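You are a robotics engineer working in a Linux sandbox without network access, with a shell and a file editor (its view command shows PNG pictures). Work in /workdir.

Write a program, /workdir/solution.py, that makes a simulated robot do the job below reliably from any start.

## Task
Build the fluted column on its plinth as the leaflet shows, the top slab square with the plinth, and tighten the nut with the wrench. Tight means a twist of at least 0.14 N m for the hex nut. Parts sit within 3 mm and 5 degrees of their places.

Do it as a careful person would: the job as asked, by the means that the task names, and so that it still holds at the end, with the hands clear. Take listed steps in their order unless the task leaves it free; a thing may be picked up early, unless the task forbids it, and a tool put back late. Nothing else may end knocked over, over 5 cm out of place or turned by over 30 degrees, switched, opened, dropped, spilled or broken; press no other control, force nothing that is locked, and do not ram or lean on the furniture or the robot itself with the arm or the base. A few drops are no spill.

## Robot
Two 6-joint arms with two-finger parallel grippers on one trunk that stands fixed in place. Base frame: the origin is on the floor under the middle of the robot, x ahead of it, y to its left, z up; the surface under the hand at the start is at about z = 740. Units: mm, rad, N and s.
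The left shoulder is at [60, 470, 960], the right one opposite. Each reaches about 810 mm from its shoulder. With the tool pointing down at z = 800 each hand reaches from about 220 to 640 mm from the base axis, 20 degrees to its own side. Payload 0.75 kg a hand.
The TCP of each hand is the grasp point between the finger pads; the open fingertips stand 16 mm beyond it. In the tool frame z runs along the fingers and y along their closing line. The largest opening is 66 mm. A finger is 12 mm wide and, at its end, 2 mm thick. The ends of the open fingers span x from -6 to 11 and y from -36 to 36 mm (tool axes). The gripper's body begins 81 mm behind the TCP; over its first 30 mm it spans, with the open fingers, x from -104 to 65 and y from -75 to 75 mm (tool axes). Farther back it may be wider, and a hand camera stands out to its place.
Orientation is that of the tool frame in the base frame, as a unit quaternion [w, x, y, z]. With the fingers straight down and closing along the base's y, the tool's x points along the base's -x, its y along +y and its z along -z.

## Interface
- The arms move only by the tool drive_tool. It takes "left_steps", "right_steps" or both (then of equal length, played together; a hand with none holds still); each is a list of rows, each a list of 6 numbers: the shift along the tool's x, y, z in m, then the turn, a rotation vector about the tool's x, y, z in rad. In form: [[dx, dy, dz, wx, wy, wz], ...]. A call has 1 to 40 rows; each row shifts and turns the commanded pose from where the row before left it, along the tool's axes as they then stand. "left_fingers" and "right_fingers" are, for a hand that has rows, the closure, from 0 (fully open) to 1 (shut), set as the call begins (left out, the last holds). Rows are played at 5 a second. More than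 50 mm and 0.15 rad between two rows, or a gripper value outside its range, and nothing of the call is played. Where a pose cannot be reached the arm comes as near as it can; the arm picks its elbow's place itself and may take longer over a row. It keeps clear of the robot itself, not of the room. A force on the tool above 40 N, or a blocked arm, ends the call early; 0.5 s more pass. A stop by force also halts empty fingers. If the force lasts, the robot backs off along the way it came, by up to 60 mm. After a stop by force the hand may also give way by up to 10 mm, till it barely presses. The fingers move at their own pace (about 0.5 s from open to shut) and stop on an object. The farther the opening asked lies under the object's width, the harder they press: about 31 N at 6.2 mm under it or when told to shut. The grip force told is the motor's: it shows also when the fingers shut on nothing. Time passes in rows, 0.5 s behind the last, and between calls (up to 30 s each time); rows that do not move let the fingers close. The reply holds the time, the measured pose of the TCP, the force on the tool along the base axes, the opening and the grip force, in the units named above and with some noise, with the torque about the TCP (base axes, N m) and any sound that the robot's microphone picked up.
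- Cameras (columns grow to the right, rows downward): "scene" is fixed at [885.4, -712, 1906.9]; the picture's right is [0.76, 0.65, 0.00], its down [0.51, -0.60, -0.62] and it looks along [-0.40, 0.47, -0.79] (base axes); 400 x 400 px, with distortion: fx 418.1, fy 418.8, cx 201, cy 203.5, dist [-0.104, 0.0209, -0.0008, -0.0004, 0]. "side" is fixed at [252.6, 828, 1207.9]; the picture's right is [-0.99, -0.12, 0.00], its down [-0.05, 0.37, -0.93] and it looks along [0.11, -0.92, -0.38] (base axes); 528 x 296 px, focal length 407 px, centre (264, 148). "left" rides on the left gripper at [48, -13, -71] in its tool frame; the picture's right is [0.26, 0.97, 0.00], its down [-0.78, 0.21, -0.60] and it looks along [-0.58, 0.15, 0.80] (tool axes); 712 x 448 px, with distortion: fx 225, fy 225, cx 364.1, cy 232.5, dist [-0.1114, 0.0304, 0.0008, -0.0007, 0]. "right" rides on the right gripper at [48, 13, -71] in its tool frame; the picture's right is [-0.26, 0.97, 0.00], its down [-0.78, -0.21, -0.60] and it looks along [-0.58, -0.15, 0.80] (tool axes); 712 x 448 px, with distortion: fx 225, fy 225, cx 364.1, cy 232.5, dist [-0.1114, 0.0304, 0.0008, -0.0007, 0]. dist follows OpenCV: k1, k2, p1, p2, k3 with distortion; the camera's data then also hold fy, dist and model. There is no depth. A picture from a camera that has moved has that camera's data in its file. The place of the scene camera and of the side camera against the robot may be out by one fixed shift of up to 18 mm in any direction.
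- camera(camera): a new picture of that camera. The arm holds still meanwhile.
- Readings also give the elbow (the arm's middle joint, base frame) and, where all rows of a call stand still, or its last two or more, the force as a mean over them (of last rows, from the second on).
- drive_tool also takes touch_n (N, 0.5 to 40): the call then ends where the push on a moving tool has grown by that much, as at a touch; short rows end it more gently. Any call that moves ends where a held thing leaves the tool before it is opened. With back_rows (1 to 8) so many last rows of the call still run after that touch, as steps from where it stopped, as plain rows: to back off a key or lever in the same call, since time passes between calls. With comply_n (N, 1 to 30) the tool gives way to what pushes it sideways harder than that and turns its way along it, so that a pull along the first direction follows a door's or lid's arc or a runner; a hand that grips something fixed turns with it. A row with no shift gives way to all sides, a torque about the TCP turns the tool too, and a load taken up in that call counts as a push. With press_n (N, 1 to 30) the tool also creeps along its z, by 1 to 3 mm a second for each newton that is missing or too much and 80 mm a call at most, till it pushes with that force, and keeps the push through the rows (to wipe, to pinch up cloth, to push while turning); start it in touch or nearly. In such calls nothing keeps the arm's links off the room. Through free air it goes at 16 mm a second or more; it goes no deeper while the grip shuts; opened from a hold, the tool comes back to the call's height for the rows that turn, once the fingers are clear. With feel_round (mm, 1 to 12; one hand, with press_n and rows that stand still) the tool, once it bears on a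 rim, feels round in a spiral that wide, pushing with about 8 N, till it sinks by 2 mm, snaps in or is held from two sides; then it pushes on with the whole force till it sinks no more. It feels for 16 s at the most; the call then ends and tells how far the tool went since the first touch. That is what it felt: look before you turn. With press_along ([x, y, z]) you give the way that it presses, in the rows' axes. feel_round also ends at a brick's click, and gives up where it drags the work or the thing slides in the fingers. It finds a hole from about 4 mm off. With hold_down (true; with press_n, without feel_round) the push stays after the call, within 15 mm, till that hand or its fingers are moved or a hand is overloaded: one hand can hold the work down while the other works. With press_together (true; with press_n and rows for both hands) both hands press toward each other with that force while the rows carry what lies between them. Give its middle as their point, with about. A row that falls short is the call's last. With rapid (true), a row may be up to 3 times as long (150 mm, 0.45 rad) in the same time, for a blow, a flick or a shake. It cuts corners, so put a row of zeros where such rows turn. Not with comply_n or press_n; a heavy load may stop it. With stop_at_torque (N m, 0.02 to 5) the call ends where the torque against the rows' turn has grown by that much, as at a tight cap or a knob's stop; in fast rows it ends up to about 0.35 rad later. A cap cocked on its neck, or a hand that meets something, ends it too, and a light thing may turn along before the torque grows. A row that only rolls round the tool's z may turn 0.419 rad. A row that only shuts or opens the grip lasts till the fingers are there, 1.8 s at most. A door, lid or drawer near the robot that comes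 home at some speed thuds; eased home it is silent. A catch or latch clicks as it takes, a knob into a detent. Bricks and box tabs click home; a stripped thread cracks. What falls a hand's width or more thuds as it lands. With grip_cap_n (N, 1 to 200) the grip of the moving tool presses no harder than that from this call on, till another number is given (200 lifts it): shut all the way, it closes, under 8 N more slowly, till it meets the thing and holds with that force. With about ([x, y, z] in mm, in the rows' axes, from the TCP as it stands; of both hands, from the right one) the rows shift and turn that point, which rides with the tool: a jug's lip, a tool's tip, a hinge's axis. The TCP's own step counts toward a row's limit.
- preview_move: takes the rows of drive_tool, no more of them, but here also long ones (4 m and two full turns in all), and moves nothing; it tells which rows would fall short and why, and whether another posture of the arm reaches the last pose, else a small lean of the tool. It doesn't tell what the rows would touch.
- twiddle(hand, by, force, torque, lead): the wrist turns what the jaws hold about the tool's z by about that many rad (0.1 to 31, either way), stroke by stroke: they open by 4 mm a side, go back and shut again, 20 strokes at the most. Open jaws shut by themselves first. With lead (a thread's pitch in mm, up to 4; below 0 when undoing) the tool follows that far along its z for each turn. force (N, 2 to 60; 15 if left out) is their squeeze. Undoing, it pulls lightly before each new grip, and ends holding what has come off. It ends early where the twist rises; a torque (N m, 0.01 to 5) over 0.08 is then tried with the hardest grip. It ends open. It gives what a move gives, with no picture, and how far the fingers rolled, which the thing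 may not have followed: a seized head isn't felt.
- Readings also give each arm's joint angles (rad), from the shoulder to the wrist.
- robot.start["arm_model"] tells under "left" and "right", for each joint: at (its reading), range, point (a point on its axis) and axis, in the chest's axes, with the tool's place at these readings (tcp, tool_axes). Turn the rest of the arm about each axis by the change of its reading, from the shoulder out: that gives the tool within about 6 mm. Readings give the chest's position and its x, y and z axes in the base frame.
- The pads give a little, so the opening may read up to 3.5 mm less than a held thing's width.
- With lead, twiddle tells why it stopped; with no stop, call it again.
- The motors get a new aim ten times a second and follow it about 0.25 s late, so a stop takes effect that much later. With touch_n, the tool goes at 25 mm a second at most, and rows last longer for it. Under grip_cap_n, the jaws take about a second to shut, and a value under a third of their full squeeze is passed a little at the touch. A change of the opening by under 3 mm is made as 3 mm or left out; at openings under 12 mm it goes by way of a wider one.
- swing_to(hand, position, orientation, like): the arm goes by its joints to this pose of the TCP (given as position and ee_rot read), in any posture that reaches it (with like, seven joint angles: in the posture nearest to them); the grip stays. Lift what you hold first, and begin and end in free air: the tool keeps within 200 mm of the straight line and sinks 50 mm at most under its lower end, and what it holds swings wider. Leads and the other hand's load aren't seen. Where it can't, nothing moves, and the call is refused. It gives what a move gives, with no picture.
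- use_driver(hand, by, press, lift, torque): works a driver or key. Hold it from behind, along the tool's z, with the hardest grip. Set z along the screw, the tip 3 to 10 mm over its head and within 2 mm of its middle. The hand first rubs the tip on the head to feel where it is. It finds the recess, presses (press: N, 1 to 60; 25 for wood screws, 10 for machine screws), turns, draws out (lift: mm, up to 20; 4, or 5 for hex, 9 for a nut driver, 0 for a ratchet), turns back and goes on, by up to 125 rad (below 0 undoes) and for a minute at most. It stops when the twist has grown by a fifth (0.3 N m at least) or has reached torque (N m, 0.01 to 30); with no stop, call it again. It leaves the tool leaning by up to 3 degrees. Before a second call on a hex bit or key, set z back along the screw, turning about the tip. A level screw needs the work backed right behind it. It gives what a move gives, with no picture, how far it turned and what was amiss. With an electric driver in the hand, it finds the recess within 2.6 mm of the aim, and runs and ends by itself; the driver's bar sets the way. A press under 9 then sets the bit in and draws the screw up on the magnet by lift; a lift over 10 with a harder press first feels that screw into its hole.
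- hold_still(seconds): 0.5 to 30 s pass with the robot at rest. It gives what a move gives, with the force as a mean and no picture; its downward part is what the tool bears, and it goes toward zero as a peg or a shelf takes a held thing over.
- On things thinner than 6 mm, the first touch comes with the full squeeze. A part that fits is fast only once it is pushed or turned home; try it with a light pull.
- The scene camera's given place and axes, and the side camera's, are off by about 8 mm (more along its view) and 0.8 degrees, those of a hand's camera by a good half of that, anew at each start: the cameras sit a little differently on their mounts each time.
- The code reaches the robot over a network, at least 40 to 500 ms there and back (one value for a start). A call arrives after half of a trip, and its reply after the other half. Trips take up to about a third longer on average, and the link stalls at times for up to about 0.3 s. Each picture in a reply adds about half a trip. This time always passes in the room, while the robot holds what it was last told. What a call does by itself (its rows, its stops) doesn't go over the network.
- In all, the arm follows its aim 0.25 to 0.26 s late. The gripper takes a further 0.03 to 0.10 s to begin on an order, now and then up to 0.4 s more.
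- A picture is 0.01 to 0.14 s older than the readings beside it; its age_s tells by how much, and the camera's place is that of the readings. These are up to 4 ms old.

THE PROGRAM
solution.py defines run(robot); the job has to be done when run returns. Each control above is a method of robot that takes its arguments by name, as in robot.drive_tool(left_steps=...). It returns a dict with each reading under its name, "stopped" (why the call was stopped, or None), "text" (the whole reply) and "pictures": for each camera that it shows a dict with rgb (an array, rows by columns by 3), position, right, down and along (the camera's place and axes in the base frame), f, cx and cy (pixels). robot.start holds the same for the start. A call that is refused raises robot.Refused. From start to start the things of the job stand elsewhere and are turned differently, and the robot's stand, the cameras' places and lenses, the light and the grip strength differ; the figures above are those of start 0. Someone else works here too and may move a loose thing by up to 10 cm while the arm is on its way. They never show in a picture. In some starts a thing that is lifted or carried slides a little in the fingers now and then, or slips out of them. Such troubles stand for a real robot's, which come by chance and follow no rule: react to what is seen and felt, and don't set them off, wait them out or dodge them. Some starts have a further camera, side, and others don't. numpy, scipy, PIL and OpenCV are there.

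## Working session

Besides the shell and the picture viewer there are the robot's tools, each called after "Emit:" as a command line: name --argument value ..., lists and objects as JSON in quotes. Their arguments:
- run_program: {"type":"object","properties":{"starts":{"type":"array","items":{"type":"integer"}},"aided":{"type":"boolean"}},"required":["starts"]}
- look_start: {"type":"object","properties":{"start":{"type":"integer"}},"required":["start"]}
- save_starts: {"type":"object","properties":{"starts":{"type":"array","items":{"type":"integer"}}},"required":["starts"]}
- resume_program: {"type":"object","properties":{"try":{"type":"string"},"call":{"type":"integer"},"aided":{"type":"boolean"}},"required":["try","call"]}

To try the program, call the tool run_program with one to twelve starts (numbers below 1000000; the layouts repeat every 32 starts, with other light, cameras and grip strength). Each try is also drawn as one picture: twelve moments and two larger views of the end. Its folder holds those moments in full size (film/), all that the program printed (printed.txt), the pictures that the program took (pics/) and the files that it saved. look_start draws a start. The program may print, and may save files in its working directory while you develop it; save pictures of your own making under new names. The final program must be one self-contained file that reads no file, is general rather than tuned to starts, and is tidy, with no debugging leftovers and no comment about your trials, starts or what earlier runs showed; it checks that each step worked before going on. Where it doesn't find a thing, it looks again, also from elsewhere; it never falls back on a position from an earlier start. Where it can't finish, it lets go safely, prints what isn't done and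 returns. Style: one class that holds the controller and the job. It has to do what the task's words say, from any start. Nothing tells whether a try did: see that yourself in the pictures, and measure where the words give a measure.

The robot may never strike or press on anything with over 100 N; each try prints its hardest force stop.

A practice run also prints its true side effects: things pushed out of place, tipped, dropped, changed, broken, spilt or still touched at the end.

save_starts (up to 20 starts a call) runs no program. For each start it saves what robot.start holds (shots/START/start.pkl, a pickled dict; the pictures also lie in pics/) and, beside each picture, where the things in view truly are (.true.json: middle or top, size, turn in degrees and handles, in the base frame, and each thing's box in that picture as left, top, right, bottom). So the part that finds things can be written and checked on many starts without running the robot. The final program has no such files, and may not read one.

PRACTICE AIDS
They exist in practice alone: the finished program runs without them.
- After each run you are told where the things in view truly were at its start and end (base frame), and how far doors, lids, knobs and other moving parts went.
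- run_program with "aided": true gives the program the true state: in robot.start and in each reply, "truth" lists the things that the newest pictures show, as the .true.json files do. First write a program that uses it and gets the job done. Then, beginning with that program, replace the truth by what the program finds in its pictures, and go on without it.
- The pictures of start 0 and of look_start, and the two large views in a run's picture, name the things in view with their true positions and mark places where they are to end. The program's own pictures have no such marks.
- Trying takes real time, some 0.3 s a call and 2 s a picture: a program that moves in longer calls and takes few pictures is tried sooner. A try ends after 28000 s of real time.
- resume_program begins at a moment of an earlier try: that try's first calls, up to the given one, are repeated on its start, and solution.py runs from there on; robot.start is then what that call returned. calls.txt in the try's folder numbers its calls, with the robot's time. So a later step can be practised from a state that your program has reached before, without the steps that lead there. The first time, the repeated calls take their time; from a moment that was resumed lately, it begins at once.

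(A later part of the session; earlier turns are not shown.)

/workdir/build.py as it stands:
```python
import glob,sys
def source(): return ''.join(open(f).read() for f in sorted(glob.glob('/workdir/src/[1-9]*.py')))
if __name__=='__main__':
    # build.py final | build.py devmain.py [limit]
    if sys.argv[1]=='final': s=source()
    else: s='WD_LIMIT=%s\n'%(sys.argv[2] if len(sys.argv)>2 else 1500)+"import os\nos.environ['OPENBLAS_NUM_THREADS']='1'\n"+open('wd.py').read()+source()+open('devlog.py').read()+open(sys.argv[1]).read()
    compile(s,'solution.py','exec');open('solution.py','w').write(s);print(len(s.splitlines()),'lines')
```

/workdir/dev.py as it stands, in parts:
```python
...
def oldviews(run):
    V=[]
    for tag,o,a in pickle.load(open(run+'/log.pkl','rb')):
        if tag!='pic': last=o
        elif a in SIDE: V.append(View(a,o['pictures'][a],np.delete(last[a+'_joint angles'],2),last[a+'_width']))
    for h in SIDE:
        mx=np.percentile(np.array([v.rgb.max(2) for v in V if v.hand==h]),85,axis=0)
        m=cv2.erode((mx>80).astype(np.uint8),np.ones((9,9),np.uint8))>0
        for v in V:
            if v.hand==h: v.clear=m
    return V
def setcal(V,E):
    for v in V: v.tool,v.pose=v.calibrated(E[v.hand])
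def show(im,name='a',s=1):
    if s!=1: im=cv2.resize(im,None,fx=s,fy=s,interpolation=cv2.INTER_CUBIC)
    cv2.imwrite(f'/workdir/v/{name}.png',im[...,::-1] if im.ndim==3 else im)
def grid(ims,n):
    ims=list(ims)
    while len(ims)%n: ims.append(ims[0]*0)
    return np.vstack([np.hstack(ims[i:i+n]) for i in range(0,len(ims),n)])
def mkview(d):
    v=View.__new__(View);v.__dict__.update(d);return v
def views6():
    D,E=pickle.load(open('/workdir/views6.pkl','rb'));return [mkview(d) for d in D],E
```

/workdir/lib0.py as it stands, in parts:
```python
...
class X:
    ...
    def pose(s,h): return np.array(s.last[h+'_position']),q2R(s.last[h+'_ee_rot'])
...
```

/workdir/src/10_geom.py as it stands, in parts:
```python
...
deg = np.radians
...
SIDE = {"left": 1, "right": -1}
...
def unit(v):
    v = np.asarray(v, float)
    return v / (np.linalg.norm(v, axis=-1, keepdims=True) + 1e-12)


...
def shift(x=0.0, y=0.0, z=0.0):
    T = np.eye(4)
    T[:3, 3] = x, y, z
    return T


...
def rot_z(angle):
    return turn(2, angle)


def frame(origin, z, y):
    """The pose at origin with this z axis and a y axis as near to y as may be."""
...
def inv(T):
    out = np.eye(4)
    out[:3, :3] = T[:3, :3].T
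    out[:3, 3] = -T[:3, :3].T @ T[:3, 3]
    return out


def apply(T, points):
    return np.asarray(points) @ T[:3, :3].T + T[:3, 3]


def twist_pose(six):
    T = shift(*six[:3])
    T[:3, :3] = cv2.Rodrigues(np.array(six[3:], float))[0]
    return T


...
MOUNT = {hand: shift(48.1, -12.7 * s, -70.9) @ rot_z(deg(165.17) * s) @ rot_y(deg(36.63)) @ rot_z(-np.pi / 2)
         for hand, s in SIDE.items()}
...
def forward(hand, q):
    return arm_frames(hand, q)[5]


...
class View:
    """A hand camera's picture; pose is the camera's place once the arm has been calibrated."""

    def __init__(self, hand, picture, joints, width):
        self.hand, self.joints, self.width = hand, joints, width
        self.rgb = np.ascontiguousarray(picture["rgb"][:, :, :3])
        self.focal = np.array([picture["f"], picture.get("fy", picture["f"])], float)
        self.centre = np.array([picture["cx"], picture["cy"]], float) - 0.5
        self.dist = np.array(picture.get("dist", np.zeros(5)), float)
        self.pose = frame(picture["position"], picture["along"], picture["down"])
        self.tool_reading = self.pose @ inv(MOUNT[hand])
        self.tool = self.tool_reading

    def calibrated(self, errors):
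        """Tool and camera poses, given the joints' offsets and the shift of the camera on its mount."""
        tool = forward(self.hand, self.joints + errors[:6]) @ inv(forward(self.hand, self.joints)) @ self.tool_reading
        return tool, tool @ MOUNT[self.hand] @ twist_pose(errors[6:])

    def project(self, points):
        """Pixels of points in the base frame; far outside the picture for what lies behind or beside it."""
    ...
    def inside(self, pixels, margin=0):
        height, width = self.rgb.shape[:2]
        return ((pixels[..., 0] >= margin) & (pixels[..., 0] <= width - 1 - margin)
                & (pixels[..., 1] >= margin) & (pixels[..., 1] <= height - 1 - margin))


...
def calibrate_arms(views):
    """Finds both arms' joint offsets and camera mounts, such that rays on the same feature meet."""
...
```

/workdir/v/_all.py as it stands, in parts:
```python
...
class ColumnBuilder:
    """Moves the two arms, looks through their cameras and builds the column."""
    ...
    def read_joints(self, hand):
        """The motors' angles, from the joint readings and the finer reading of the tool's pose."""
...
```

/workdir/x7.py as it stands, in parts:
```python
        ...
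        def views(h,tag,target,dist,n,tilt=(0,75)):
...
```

View /workdir/v/a.png

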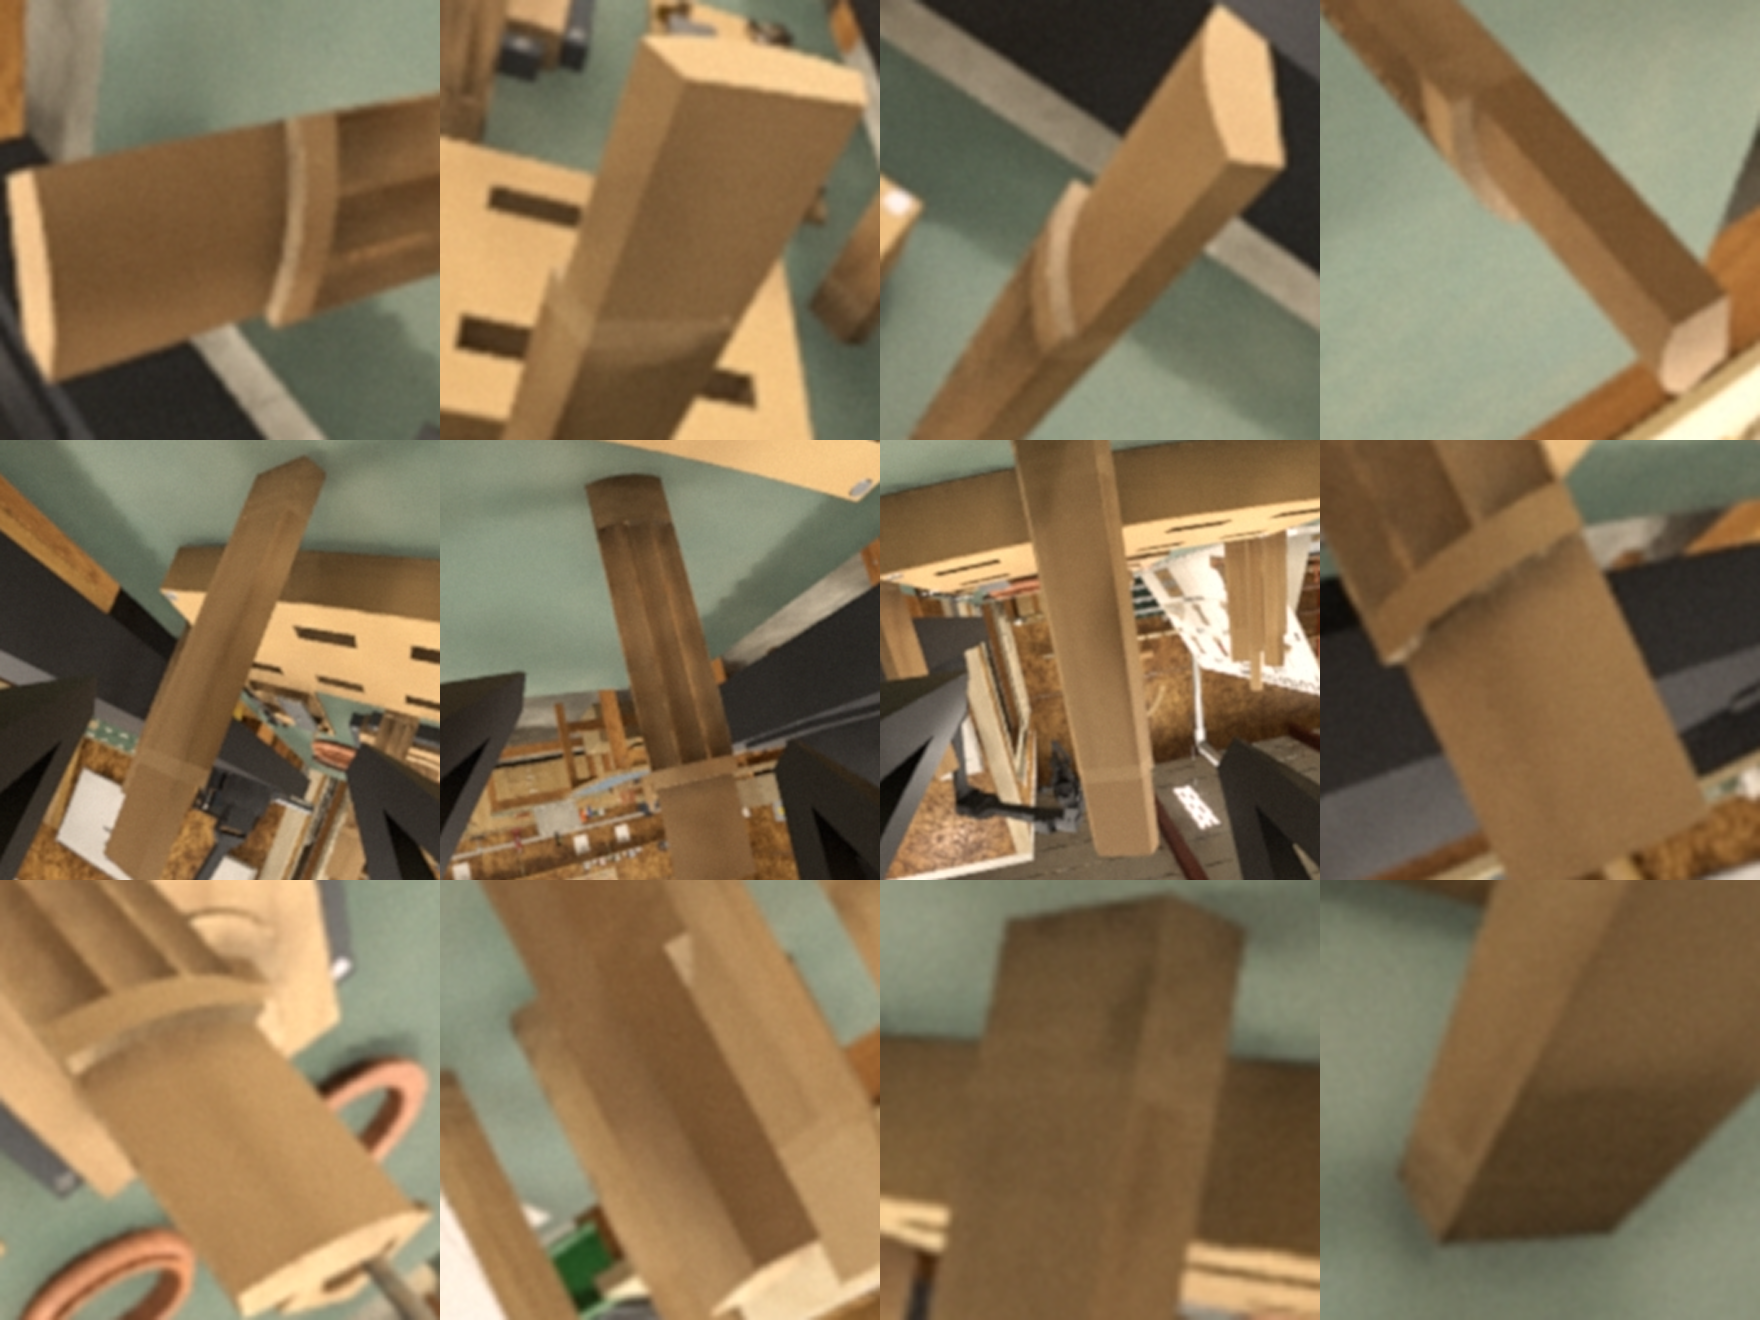

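View /workdir/v/b.png

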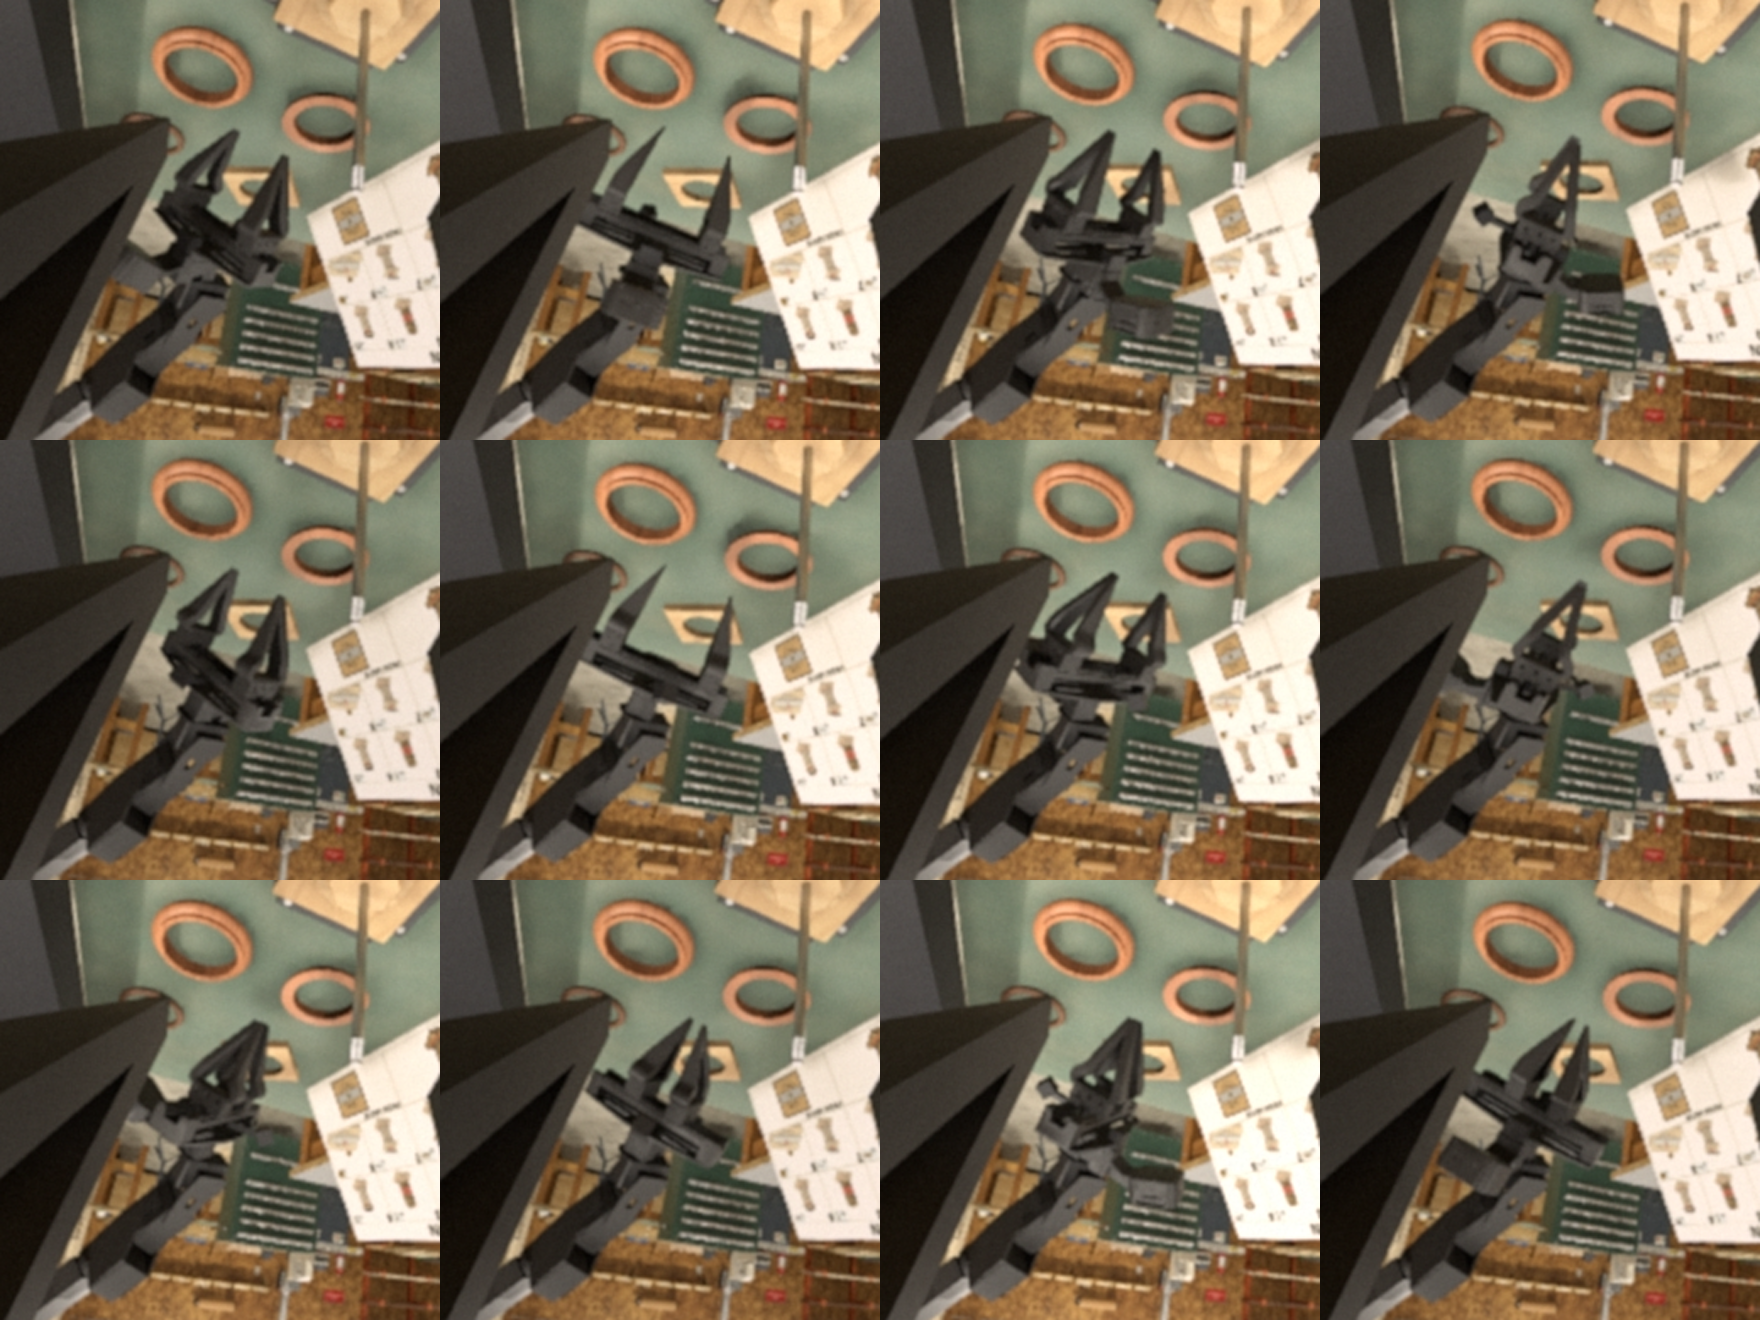

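```bash
cd /workdir; python3 - <<'E'
s=open('src/10_geom.py').read()
s=s.replace('''        self.pose = frame(picture["position"], picture["along"], picture["down"])
        self.tool_reading = self.pose @ inv(MOUNT[hand])
        self.tool = self.tool_reading
''','''        self.tool, self.pose = self.calibrated(errors)
''').replace("def __init__(self, hand, picture, joints, width):","def __init__(self, hand, picture, joints, width, errors):").replace('''        tool = forward(self.hand, self.joints + errors[:6]) @ inv(forward(self.hand, self.joints)) @ self.tool_reading
''','''        tool = forward(self.hand, self.joints + errors[:6])
''').replace('''"""A hand camera's picture; pose is the camera's place once the arm has been calibrated."""''','''"""A hand camera's picture, with the motors' angles and the poses of the tool and the camera."""''')
open('src/10_geom.py','w').write(s)
s=open('dev.py').read()
s=s.replace("V.append(View(a,o['pictures'][a],np.delete(last[a+'_joint angles'],2),last[a+'_width']))","b=ColumnBuilder.__new__(ColumnBuilder);b.reply=last;V.append(View(a,o['pictures'][a],b.read_joints(a),last[a+'_width'],np.zeros(12)))")
s+='''
def overlay(v,items,s=3,centre=None,r=None):
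    """items: list of (mesh,pose)"""
    im=cv2.resize(v.rgb,None,fx=s,fy=s,interpolation=cv2.INTER_CUBIC)
    for m,T in items:
        e=visible_edges(v,m,T,2.5)
        for u in v.project(apply(T,e.points)): cv2.circle(im,tuple(((u+.5)*s-.5).round().astype(int)),1,(0,0,255),-1)
    if centre is None: return im
    u=np.clip(v.project(np.array(centre,float)),r,[712-r,448-r]).astype(int)
    return im[(u[1]-r)*s:(u[1]+r)*s,(u[0]-r)*s:(u[0]+r)*s]
'''
open('dev.py','w').write(s)
E
cat > src/25_mesh.py <<'E'


# ---------------------------------------------------------------- shapes, and fitting them to pictures

def loft(sections, closed=False):
    """Triangles over anticlockwise outlines that run from below, round the outside, upward."""
    sections = np.array(sections, float)
    count, n = sections.shape[:2]
    k = np.arange(n)
    triangles = []
    for a in range(count if closed else count - 1):
        low, high = a * n, (a + 1) % count * n
        triangles += [np.c_[low + k, low + (k + 1) % n, high + (k + 1) % n], np.c_[low + k, high + (k + 1) % n, high + k]]
    if not closed:
        fan = np.c_[np.zeros(n - 2, int), k[1:-1], k[2:]]
        triangles += [fan[:, ::-1], fan + (count - 1) * n]
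    return sections.reshape(-1, 3), np.vstack(triangles)


def at_height(outline, z):
    return np.c_[outline, np.full(len(outline), z)]


def circle(radius, count=48, phase=0.0):
    angles = np.arange(count) * 2 * np.pi / count + phase
    return radius * np.c_[np.cos(angles), np.sin(angles)]


def block(x0, x1, y0, y1, z0, z1):
    return loft([at_height([(x0, y0), (x1, y0), (x1, y1), (x0, y1)], z) for z in (z0, z1)])


def turned(profile, closed=True, count=48, phase=0.0):
    return loft([at_height(circle(r, count, phase), z) for r, z in profile], closed)


def pierced(corners, radius, height, per_side):
    """A plate with these corners and a round hole in its middle."""
    corners = np.array(corners, float)
    rim = np.vstack([np.linspace(a, b, per_side, endpoint=False) for a, b in zip(corners, np.roll(corners, -1, 0))])
    hole = circle(radius, len(rim), np.arctan2(*rim[per_side // 2, ::-1]) - np.pi / len(corners))
    return loft([at_height(hole, 0), at_height(rim, 0), at_height(rim, height), at_height(hole, height)], closed=True)


def make_mesh(*parts):
    """Joins lofts and lists each edge with the two triangles beside it."""
    starts = np.cumsum([0] + [len(points) for points, _ in parts])
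    points = np.vstack([points for points, _ in parts])
    triangles = np.vstack([part[1] + start for part, start in zip(parts, starts)])
    a, b, c = points[triangles].transpose(1, 0, 2)
    normals = unit(np.cross(b - a, c - a))
    ends = np.sort(triangles[:, [0, 1, 1, 2, 2, 0]].reshape(-1, 2), axis=1)
    order = np.lexsort(ends.T)
    sides = (order // 3).reshape(-1, 2)
    return Record(points=points, triangles=triangles, normals=normals, edges=ends[order[::2]], sides=sides,
                  sharp=(normals[sides[:, 0]] * normals[sides[:, 1]]).sum(1) < np.cos(deg(38)),
                  middle=(points.min(0) + points.max(0)) / 2, radius=np.linalg.norm(np.ptp(points, axis=0)) / 2)


def hidden_by(mesh, pose, eye, points, slack=1.2):
    """Which points (base frame) the mesh at this pose hides from the eye."""
    back = inv(pose)
    eye, rays = apply(back, eye), apply(back, points) - apply(back, eye)
    lengths = np.linalg.norm(rays, axis=1)
    near = np.linalg.norm(np.cross(rays, mesh.middle - eye), axis=1) < mesh.radius * lengths
    hidden = np.zeros(len(points), bool)
    if near.any():
        a, b, c = (mesh.points[mesh.triangles] - eye).transpose(1, 0, 2)
        facing = (a * mesh.normals).sum(1) < 0
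        a, b, c, normals, rays = a[facing], b[facing], c[facing], mesh.normals[facing], rays[near]
        through = (rays @ np.cross(a, b).T <= 0) & (rays @ np.cross(b, c).T <= 0) & (rays @ np.cross(c, a).T <= 0)
        before = (rays @ normals.T) * (1 - slack / lengths[near])[:, None] < (a * normals).sum(1)
        hidden[near] = (through & before).any(1)
    return hidden


def visible_edges(view, mesh, pose, spacing=4.0, blockers=()):
    """Points (the mesh's axes) about spacing pixels apart on the outline and the creases that the view shows."""
    eye = apply(inv(pose), view.pose[:3, 3])
    start, stop = mesh.points[mesh.edges[:, 0]], mesh.points[mesh.edges[:, 1]]
    facing = np.einsum("nkj,nj->nk", mesh.normals[mesh.sides], unit(eye - start))
    outline = (facing[:, 0] > 0) != (facing[:, 1] > 0)
    chosen = np.nonzero(outline | (mesh.sharp & (facing.min(1) > 0.08)))[0]
    pixels = view.project(apply(pose, mesh.points))
    lengths = np.minimum(np.linalg.norm(np.diff(pixels[mesh.edges[chosen]], axis=1)[:, 0], axis=1), 900) / spacing
    ends = np.cumsum(lengths)
    marks = np.arange(0.5, ends[-1] if len(ends) else 0)
    index = np.searchsorted(ends, marks)
    edge, share = chosen[index], 1 - (ends[index] - marks) / lengths[index]
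    points = start[edge] + (stop - start)[edge] * share[:, None]
    world = apply(pose, points)
    pixels = view.project(world)
    keep = view.inside(pixels, 4)
    keep[keep] = view.clear[tuple(pixels[keep].round().astype(int).T[::-1])]
    for other, place in [(mesh, pose)] + list(blockers):
        keep[keep] = ~hidden_by(other, place, view.pose[:3, 3], world[keep])
    edge, share, points, world, pixels = edge[keep], share[keep], points[keep], world[keep], pixels[keep]
    along = unit(view.project(world + 0.5 * unit(stop - start)[edge] @ pose[:3, :3].T) - pixels)
    across = along[:, ::-1] * [1, -1]
    outward = view.project(world + 0.5 * mesh.normals[mesh.sides[edge]].sum(1) @ pose[:3, :3].T) - pixels
    across *= np.where((across * outward).sum(1) < 0, -1, 1)[:, None]
    return Record(points=points, pixels=pixels, across=across, outline=outline[edge], edge=edge, share=share)


def sample(image, pixels):
    flat = np.ascontiguousarray(pixels.reshape(-1, 2), np.float32)
    padded = np.resize(flat, (-(-len(flat) // 512), 512, 2)) if len(flat) else np.zeros((1, 1, 2), np.float32)
    values = cv2.remap(image, padded, None, cv2.INTER_LINEAR, borderMode=cv2.BORDER_REPLICATE)
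    return values.reshape(-1, *image.shape[2:])[:len(flat)].reshape(pixels.shape[:-1] + image.shape[2:])


def edge_profiles(view, edges, reach):
    """Strength (0 to 1) of the picture's edges across each point, every half pixel out to reach."""
    offsets = np.arange(-reach - 1, reach + 1.25, 0.5)
    along = edges.across[:, ::-1] * [1, -1]
    lines = edges.pixels[:, None] + edges.across[:, None] * offsets[:, None]
    colour = sum(sample(view.tones, lines + along[:, None] * step) for step in (-1.3, 0, 1.3)) / 3
    change = np.linalg.norm(colour[:, 4:] - colour[:, :-4], axis=2)
    return offsets[2:-2], change


def edge_candidates(view, edges, reach, count=4):
    """For each point the places (pixels across) and weights of the few clearest edges near it."""
    offsets, change = edge_profiles(view, edges, reach)
    left, middle, right = change[:, :-2], change[:, 1:-1], change[:, 2:]
    peaks = np.where((middle > left) & (middle >= right), middle, 0)
    places = offsets[1:-1] + 0.25 * (right - left) / np.maximum(2 * middle - left - right, 1e-6) * (peaks > 0)
    best = np.argsort(-peaks, axis=1)[:, :count]
    strength = np.take_along_axis(peaks, best, 1) ** 2
    return np.take_along_axis(places, best, 1), strength / (strength + CLEAR_EDGE ** 2)


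CLEAR_EDGE = 0.09


def tones(rgb):
    """Brightness and two colour differences, on a scale on which light and shade count alike."""
    r, g, b = np.log(cv2.GaussianBlur(rgb.astype(np.float32), (0, 0), 0.6) + 25).transpose(2, 0, 1)
    return np.dstack([(r + g + b) / 3, 1.6 * (r - g), 0.8 * (g - b)])


def nearest_edges(places, weights, predicted, spread):
    """Soft choice among each point's candidates: the miss in pixels and how much it counts."""
    miss = places - predicted[:, None]
    belief = weights * np.exp(-0.5 * (miss / spread) ** 2)
    total = belief.sum(1)
    return (belief * miss).sum(1) / (total + 1e-9), total / (total + 0.25), belief.max(1)


def fit_pose(mesh, pose, views, spread, reaches=(6, 3), blockers=(), spacing=4.0, carried=False):
    """Moves the mesh until its edges lie on the pictures' edges.

    spread: how far (mm, rad, in the mesh's own axes) the pose may be off; carried: it is given in tool axes.
    The score (0 to 1) is the share of its visible edges that the pictures bear out."""
    spread = np.array(spread, float)
    change, score, normal, count = np.zeros(6), 0.0, np.eye(6), 0
    for reach in reaches:
        slopes, places, weights = [], [], []
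        for view in views:
            here = (view.tool if carried else np.eye(4)) @ pose @ twist_pose(change * spread)
            edges = visible_edges(view, mesh, here, spacing, blockers)
            if len(edges.points):
                moved = [view.project(apply(here, edges.points + 0.2 * axis)) - edges.pixels for axis in np.eye(3)]
                slope = np.einsum("knj,nj->nk", moved, edges.across) / 0.2
                slopes.append(np.c_[slope, np.cross(edges.points, slope)] * spread)
                found = edge_candidates(view, edges, reach)
                places.append(found[0])
                weights.append(found[1])
        if not slopes:
            break
        slope, places, weights, step = np.vstack(slopes), np.vstack(places), np.vstack(weights), np.zeros(6)
        for width in np.geomspace(reach * 0.55, max(0.7, reach * 0.2), 7):
            miss, counts, _ = nearest_edges(places, weights, slope @ step, width)
            weighted = slope.T * counts / (2.0 * width ** 2 + 1)
            normal = weighted @ slope + np.eye(6)
            step += np.linalg.solve(normal, weighted @ miss - change - step)
        change += step
        score, count = nearest_edges(places, weights, slope @ step, 0.9)[2].mean(), len(slope)
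    return Record(pose=pose @ twist_pose(change * spread), score=score, count=count,
                  doubt=np.sqrt(np.diag(np.linalg.inv(normal))) * spread)
E
cat > t6.py <<'E'
from dev import *
# re-derive both runs' views with tool readings and one joint calibration
V=oldviews('runs/006_start0')
tags=[o['tag'] for t,o,a in pickle.load(open('runs/006_start0/log.pkl','rb')) if t=='pic']
for v,t in zip(V,tags): v.tag=t
W=[mkview(d) for d in pickle.load(open('runs/007_start0/views.pkl','rb'))]
for w in W: w.clear=[v for v in V if v.hand==w.hand][0].clear
E,n=calibrate_arms(V[:43]+W[:13]);print(n)
for h in SIDE: print(h,np.degrees(E[h][:6]),E[h][6:9],np.degrees(E[h][9:]))
V=V[:43]+W;setcal(V,E)
for v in V: v.tones=None
pickle.dump(([v.__dict__ for v in V],E),open('views6.pkl','wb'))
print([(i,v.tag) for i,v in enumerate(V) if i==0 or V[i-1].tag!=v.tag])
E
python3 t6.py; sed -i "s|D,E=pickle.load(open('/workdir/views6.pkl','rb'));return \[mkview(d) for d in D\],E|D,E=pickle.load(open('/workdir/views6.pkl','rb'));return [mkview(dict(d,tones=tones(d['rgb']))) for d in D],E|" dev.py
cat >> dev.py <<'E'
def fit_shape(make,P,views,fixed=(),reaches=(6,4,3,2,2),blockers=()):
    """make(**P)->(mesh,pose); fits the dict P"""
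    P=dict(P);keys=[k for k in P if k not in fixed];P0=dict(P)
    for reach in reaches:
        m,T=make(**P);var=[make(**dict(P,**{k:P[k]+0.05})) for k in keys];A=[];pl=[];we=[]
        for v in views:
            e=visible_edges(v,m,T,3,blockers)
            if not len(e.points): continue
            pt=lambda m,T:v.project(apply(T,m.points[m.edges[e.edge,0]]*(1-e.share[:,None])+m.points[m.edges[e.edge,1]]*e.share[:,None]))
            A.append(np.array([((pt(*x)-e.pixels)*e.across).sum(1)/0.05 for x in var]).T);a,b=edge_candidates(v,e,reach);pl.append(a);we.append(b)
        A=np.vstack(A);pl=np.vstack(pl);we=np.vstack(we);st=np.zeros(len(keys));d0=np.array([P[k]-P0[k] for k in keys])
        for w in np.geomspace(reach*.55,0.7,7):
            mi,c,sc=nearest_edges(pl,we,A@st,w);Wt=A.T*c/(2*w*w+1);N=Wt@A+np.eye(len(keys))/4;st+=np.linalg.solve(N,Wt@mi-(d0+st)/4)
        for k,x in zip(keys,st): P[k]+=x
    sd=np.sqrt(np.diag(np.linalg.inv(N)))
    print('score %.2f'%sc.mean(),' '.join('%s=%.2f(%.1f)'%(k,P[k],s) for k,s in zip(keys,sd)));return P
E
cat > t7.py <<'E'
from dev import *
V,E=views6();tg=lambda *t:[v for v in V if v.tag in t]
def plinth(x,y,z,yaw,a,h,rs,hs,ap,hb,ap2,hb2,rr,rt,ht,H,s0,s1,sl,sh):
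    k=1/np.cos(np.pi/8)
    parts=[block(-a,a,-a,a,0,h),turned([(rs,h),(rs,hs)],False),turned([(ap*k,hs),(ap*k,hb),(ap2*k,hb2)],False,8,np.pi/8),turned([(rr,hb2),(rr,ht),(rt,ht+.01),(rt,H-1),(rt-1,H)],False,16)]
    for i in range(4):
        p,t=block(s0,s1,-sl,sl,0,sh);parts.append((apply(rot_z(i*np.pi/2),p),t))
    return make_mesh(*parts),shift(x,y,z)@rot_z(deg(yaw))
P=fit_shape(plinth,dict(x=415,y=-10,z=740,yaw=0,a=60,h=24,rs=41,hs=27,ap=28,hb=41,ap2=25,hb2=45,rr=3.5,rt=4,ht=190,H=209.5,s0=60.5,s1=75,sl=50,sh=14),tg('plinth','rod','nut')+V[:9],fixed=('s0',),reaches=(9,6,4,3,2,2))
ims=[overlay(v,[plinth(**P)],2,(415,-10,770 if v.tag=='plinth' else 900),110) for v in tg('plinth')[:3]+tg('rod')[1:2]]
def base(x,y,z,ri,H,ch,rf,ht,ro,hm):
    arc=[(ro-hm*(1-np.cos(a)),hm+hm*np.sin(a)) for a in np.linspace(-np.pi/2,np.pi/2,9)]
    return make_mesh(turned([(ri,0)]+arc+[(rf,2*hm+.01),(rf,H),(ri+ch,H+.001),(ri,H-ch)])),shift(x,y,z)
P=fit_shape(base,dict(x=310,y=-182,z=740,ri=41.5,H=20,ch=1,rf=49,ht=15,ro=57.5,hm=7.5),tg('base','flare','neck')+V[:5],fixed=('ht',))
ims+=[overlay(v,[base(**P)],2,(310,-182,750),110) for v in tg('base')[:2]]
def flare(x,y,z,ri,H,ro,he,rb):
    return make_mesh(turned([(ri,0),(rb,0),(ro,H-he),(ro,H),(ri,H)])),shift(x,y,z)
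P=fit_shape(flare,dict(x=471,y=-191,z=740,ri=36,H=16,ro=55,he=3,rb=43),tg('base','flare','slab','plinth')+V[:5])
ims+=[overlay(v,[flare(**P)],2,(471,-191,750),110) for v in tg('flare')[1:]]
def neck(x,y,z,ri,hm,ro):
    arc=[(ro-hm*(1-np.cos(a)),hm+hm*np.sin(a)) for a in np.linspace(-np.pi/2,np.pi/2,9)]
    return make_mesh(turned([(ri,0)]+arc+[(ri,2*hm)])),shift(x,y,z)
P=fit_shape(neck,dict(x=266,y=-355,z=740,ri=38,hm=5,ro=49),tg('base','neck','slab')+V[:5])
ims+=[overlay(v,[neck(**P)],2,(266,-355,745),110) for v in tg('neck')]
def slab(x,y,z,yaw,a,ri,H): return make_mesh(pierced([(a,-a),(a,a),(-a,a),(-a,-a)],ri,H,12)),shift(x,y,z)@rot_z(deg(yaw))
P=fit_shape(slab,dict(x=460,y=-406,z=740,yaw=33,a=57,ri=36,H=14),tg('flare','neck','slab')+V[:5])
ims+=[overlay(v,[slab(**P)],2,(460,-406,745),110) for v in tg('slab')]
def strap(x,y,z,yaw,a,b,ri,H): return make_mesh(pierced([(a,-b),(a,b),(-a,b),(-a,-b)],ri,H,4)),shift(x,y,z)@rot_z(deg(yaw))
P=fit_shape(strap,dict(x=285,y=40,z=757,yaw=90,a=52,b=14,ri=4.5,H=5),tg('nut','span','plinth'))
def nut(x,y,z,yaw,a,ri,H): return make_mesh(pierced(circle(a/np.cos(np.pi/6),6,-np.pi/6),ri,H,4)),shift(x,y,z)@rot_z(deg(yaw))
P=fit_shape(nut,dict(x=296,y=-43,z=745,yaw=-85,a=6.5,ri=3.6,H=6.5),tg('nut','span','plinth'))
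show(grid(ims,4))
E
python3 t7.py
```

```text
6427
left [-0.67 -0.25  0.28  0.49  1.11  1.03] [-4.71 -4.48 10.08] [0.39 0.38 0.32]
right [-0.41 -0.12  0.19  2.5  -1.11 -1.98] [ 2.04 -0.93  4.88] [-0.13 -0.37 -0.36]
[(0, 'cal'), (9, 'plinth'), (15, 'rod'), (18, 'base'), (21, 'flare'), (24, 'neck'), (26, 'slab'), (28, 'nut'), (31, 'span'), (34, 'cal'), (43, 'top'), (47, 'stave'), (50, 'top2'), (53, 'foot'), (55, 'span'), (56, 'grip'), (68, 'fing')]
score 0.59 x=414.81(0.0) y=-5.71(0.0) z=739.44(0.1) yaw=0.50(0.0) a=60.27(0.0) h=22.28(0.1) rs=41.22(0.0) hs=26.33(0.1) ap=28.41(0.1) hb=39.61(0.5) ap2=26.21(0.1) hb2=45.29(0.1) rr=3.69(0.0) rt=3.99(0.1) ht=192.83(0.2) H=209.43(0.2) s1=74.72(0.0) sl=51.85(0.1) sh=14.16(0.1)
score 0.62 x=311.01(0.0) y=-178.97(0.0) z=740.10(0.1) ri=42.23(0.0) H=18.32(0.1) ch=0.12(0.0) rf=49.20(0.0) ro=57.82(0.0) hm=7.17(0.1)
score 0.70 x=472.09(0.0) y=-186.40(0.0) z=740.41(0.1) ri=39.27(0.0) H=14.25(0.1) ro=54.91(0.0) he=-0.28(0.1) rb=46.44(0.2)
score 0.75 x=268.45(0.0) y=-352.54(0.0) z=740.75(0.1) ri=39.49(0.0) hm=3.71(0.1) ro=49.48(0.0)
score 0.77 x=462.83(0.0) y=-401.47(0.1) z=740.36(0.1) yaw=33.19(0.1) a=57.38(0.0) ri=39.27(0.1) H=12.73(0.1)
score 0.48 x=284.24(0.0) y=40.97(0.1) z=759.68(0.1) yaw=90.31(0.1) a=54.41(0.1) b=13.95(0.0) ri=2.83(0.1) H=0.49(0.1)
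score 0.43 x=296.18(0.1) y=-41.01(0.1) z=744.06(0.2) yaw=-85.41(1.2) a=5.26(0.1) ri=5.38(0.1) H=5.79(0.2)
```

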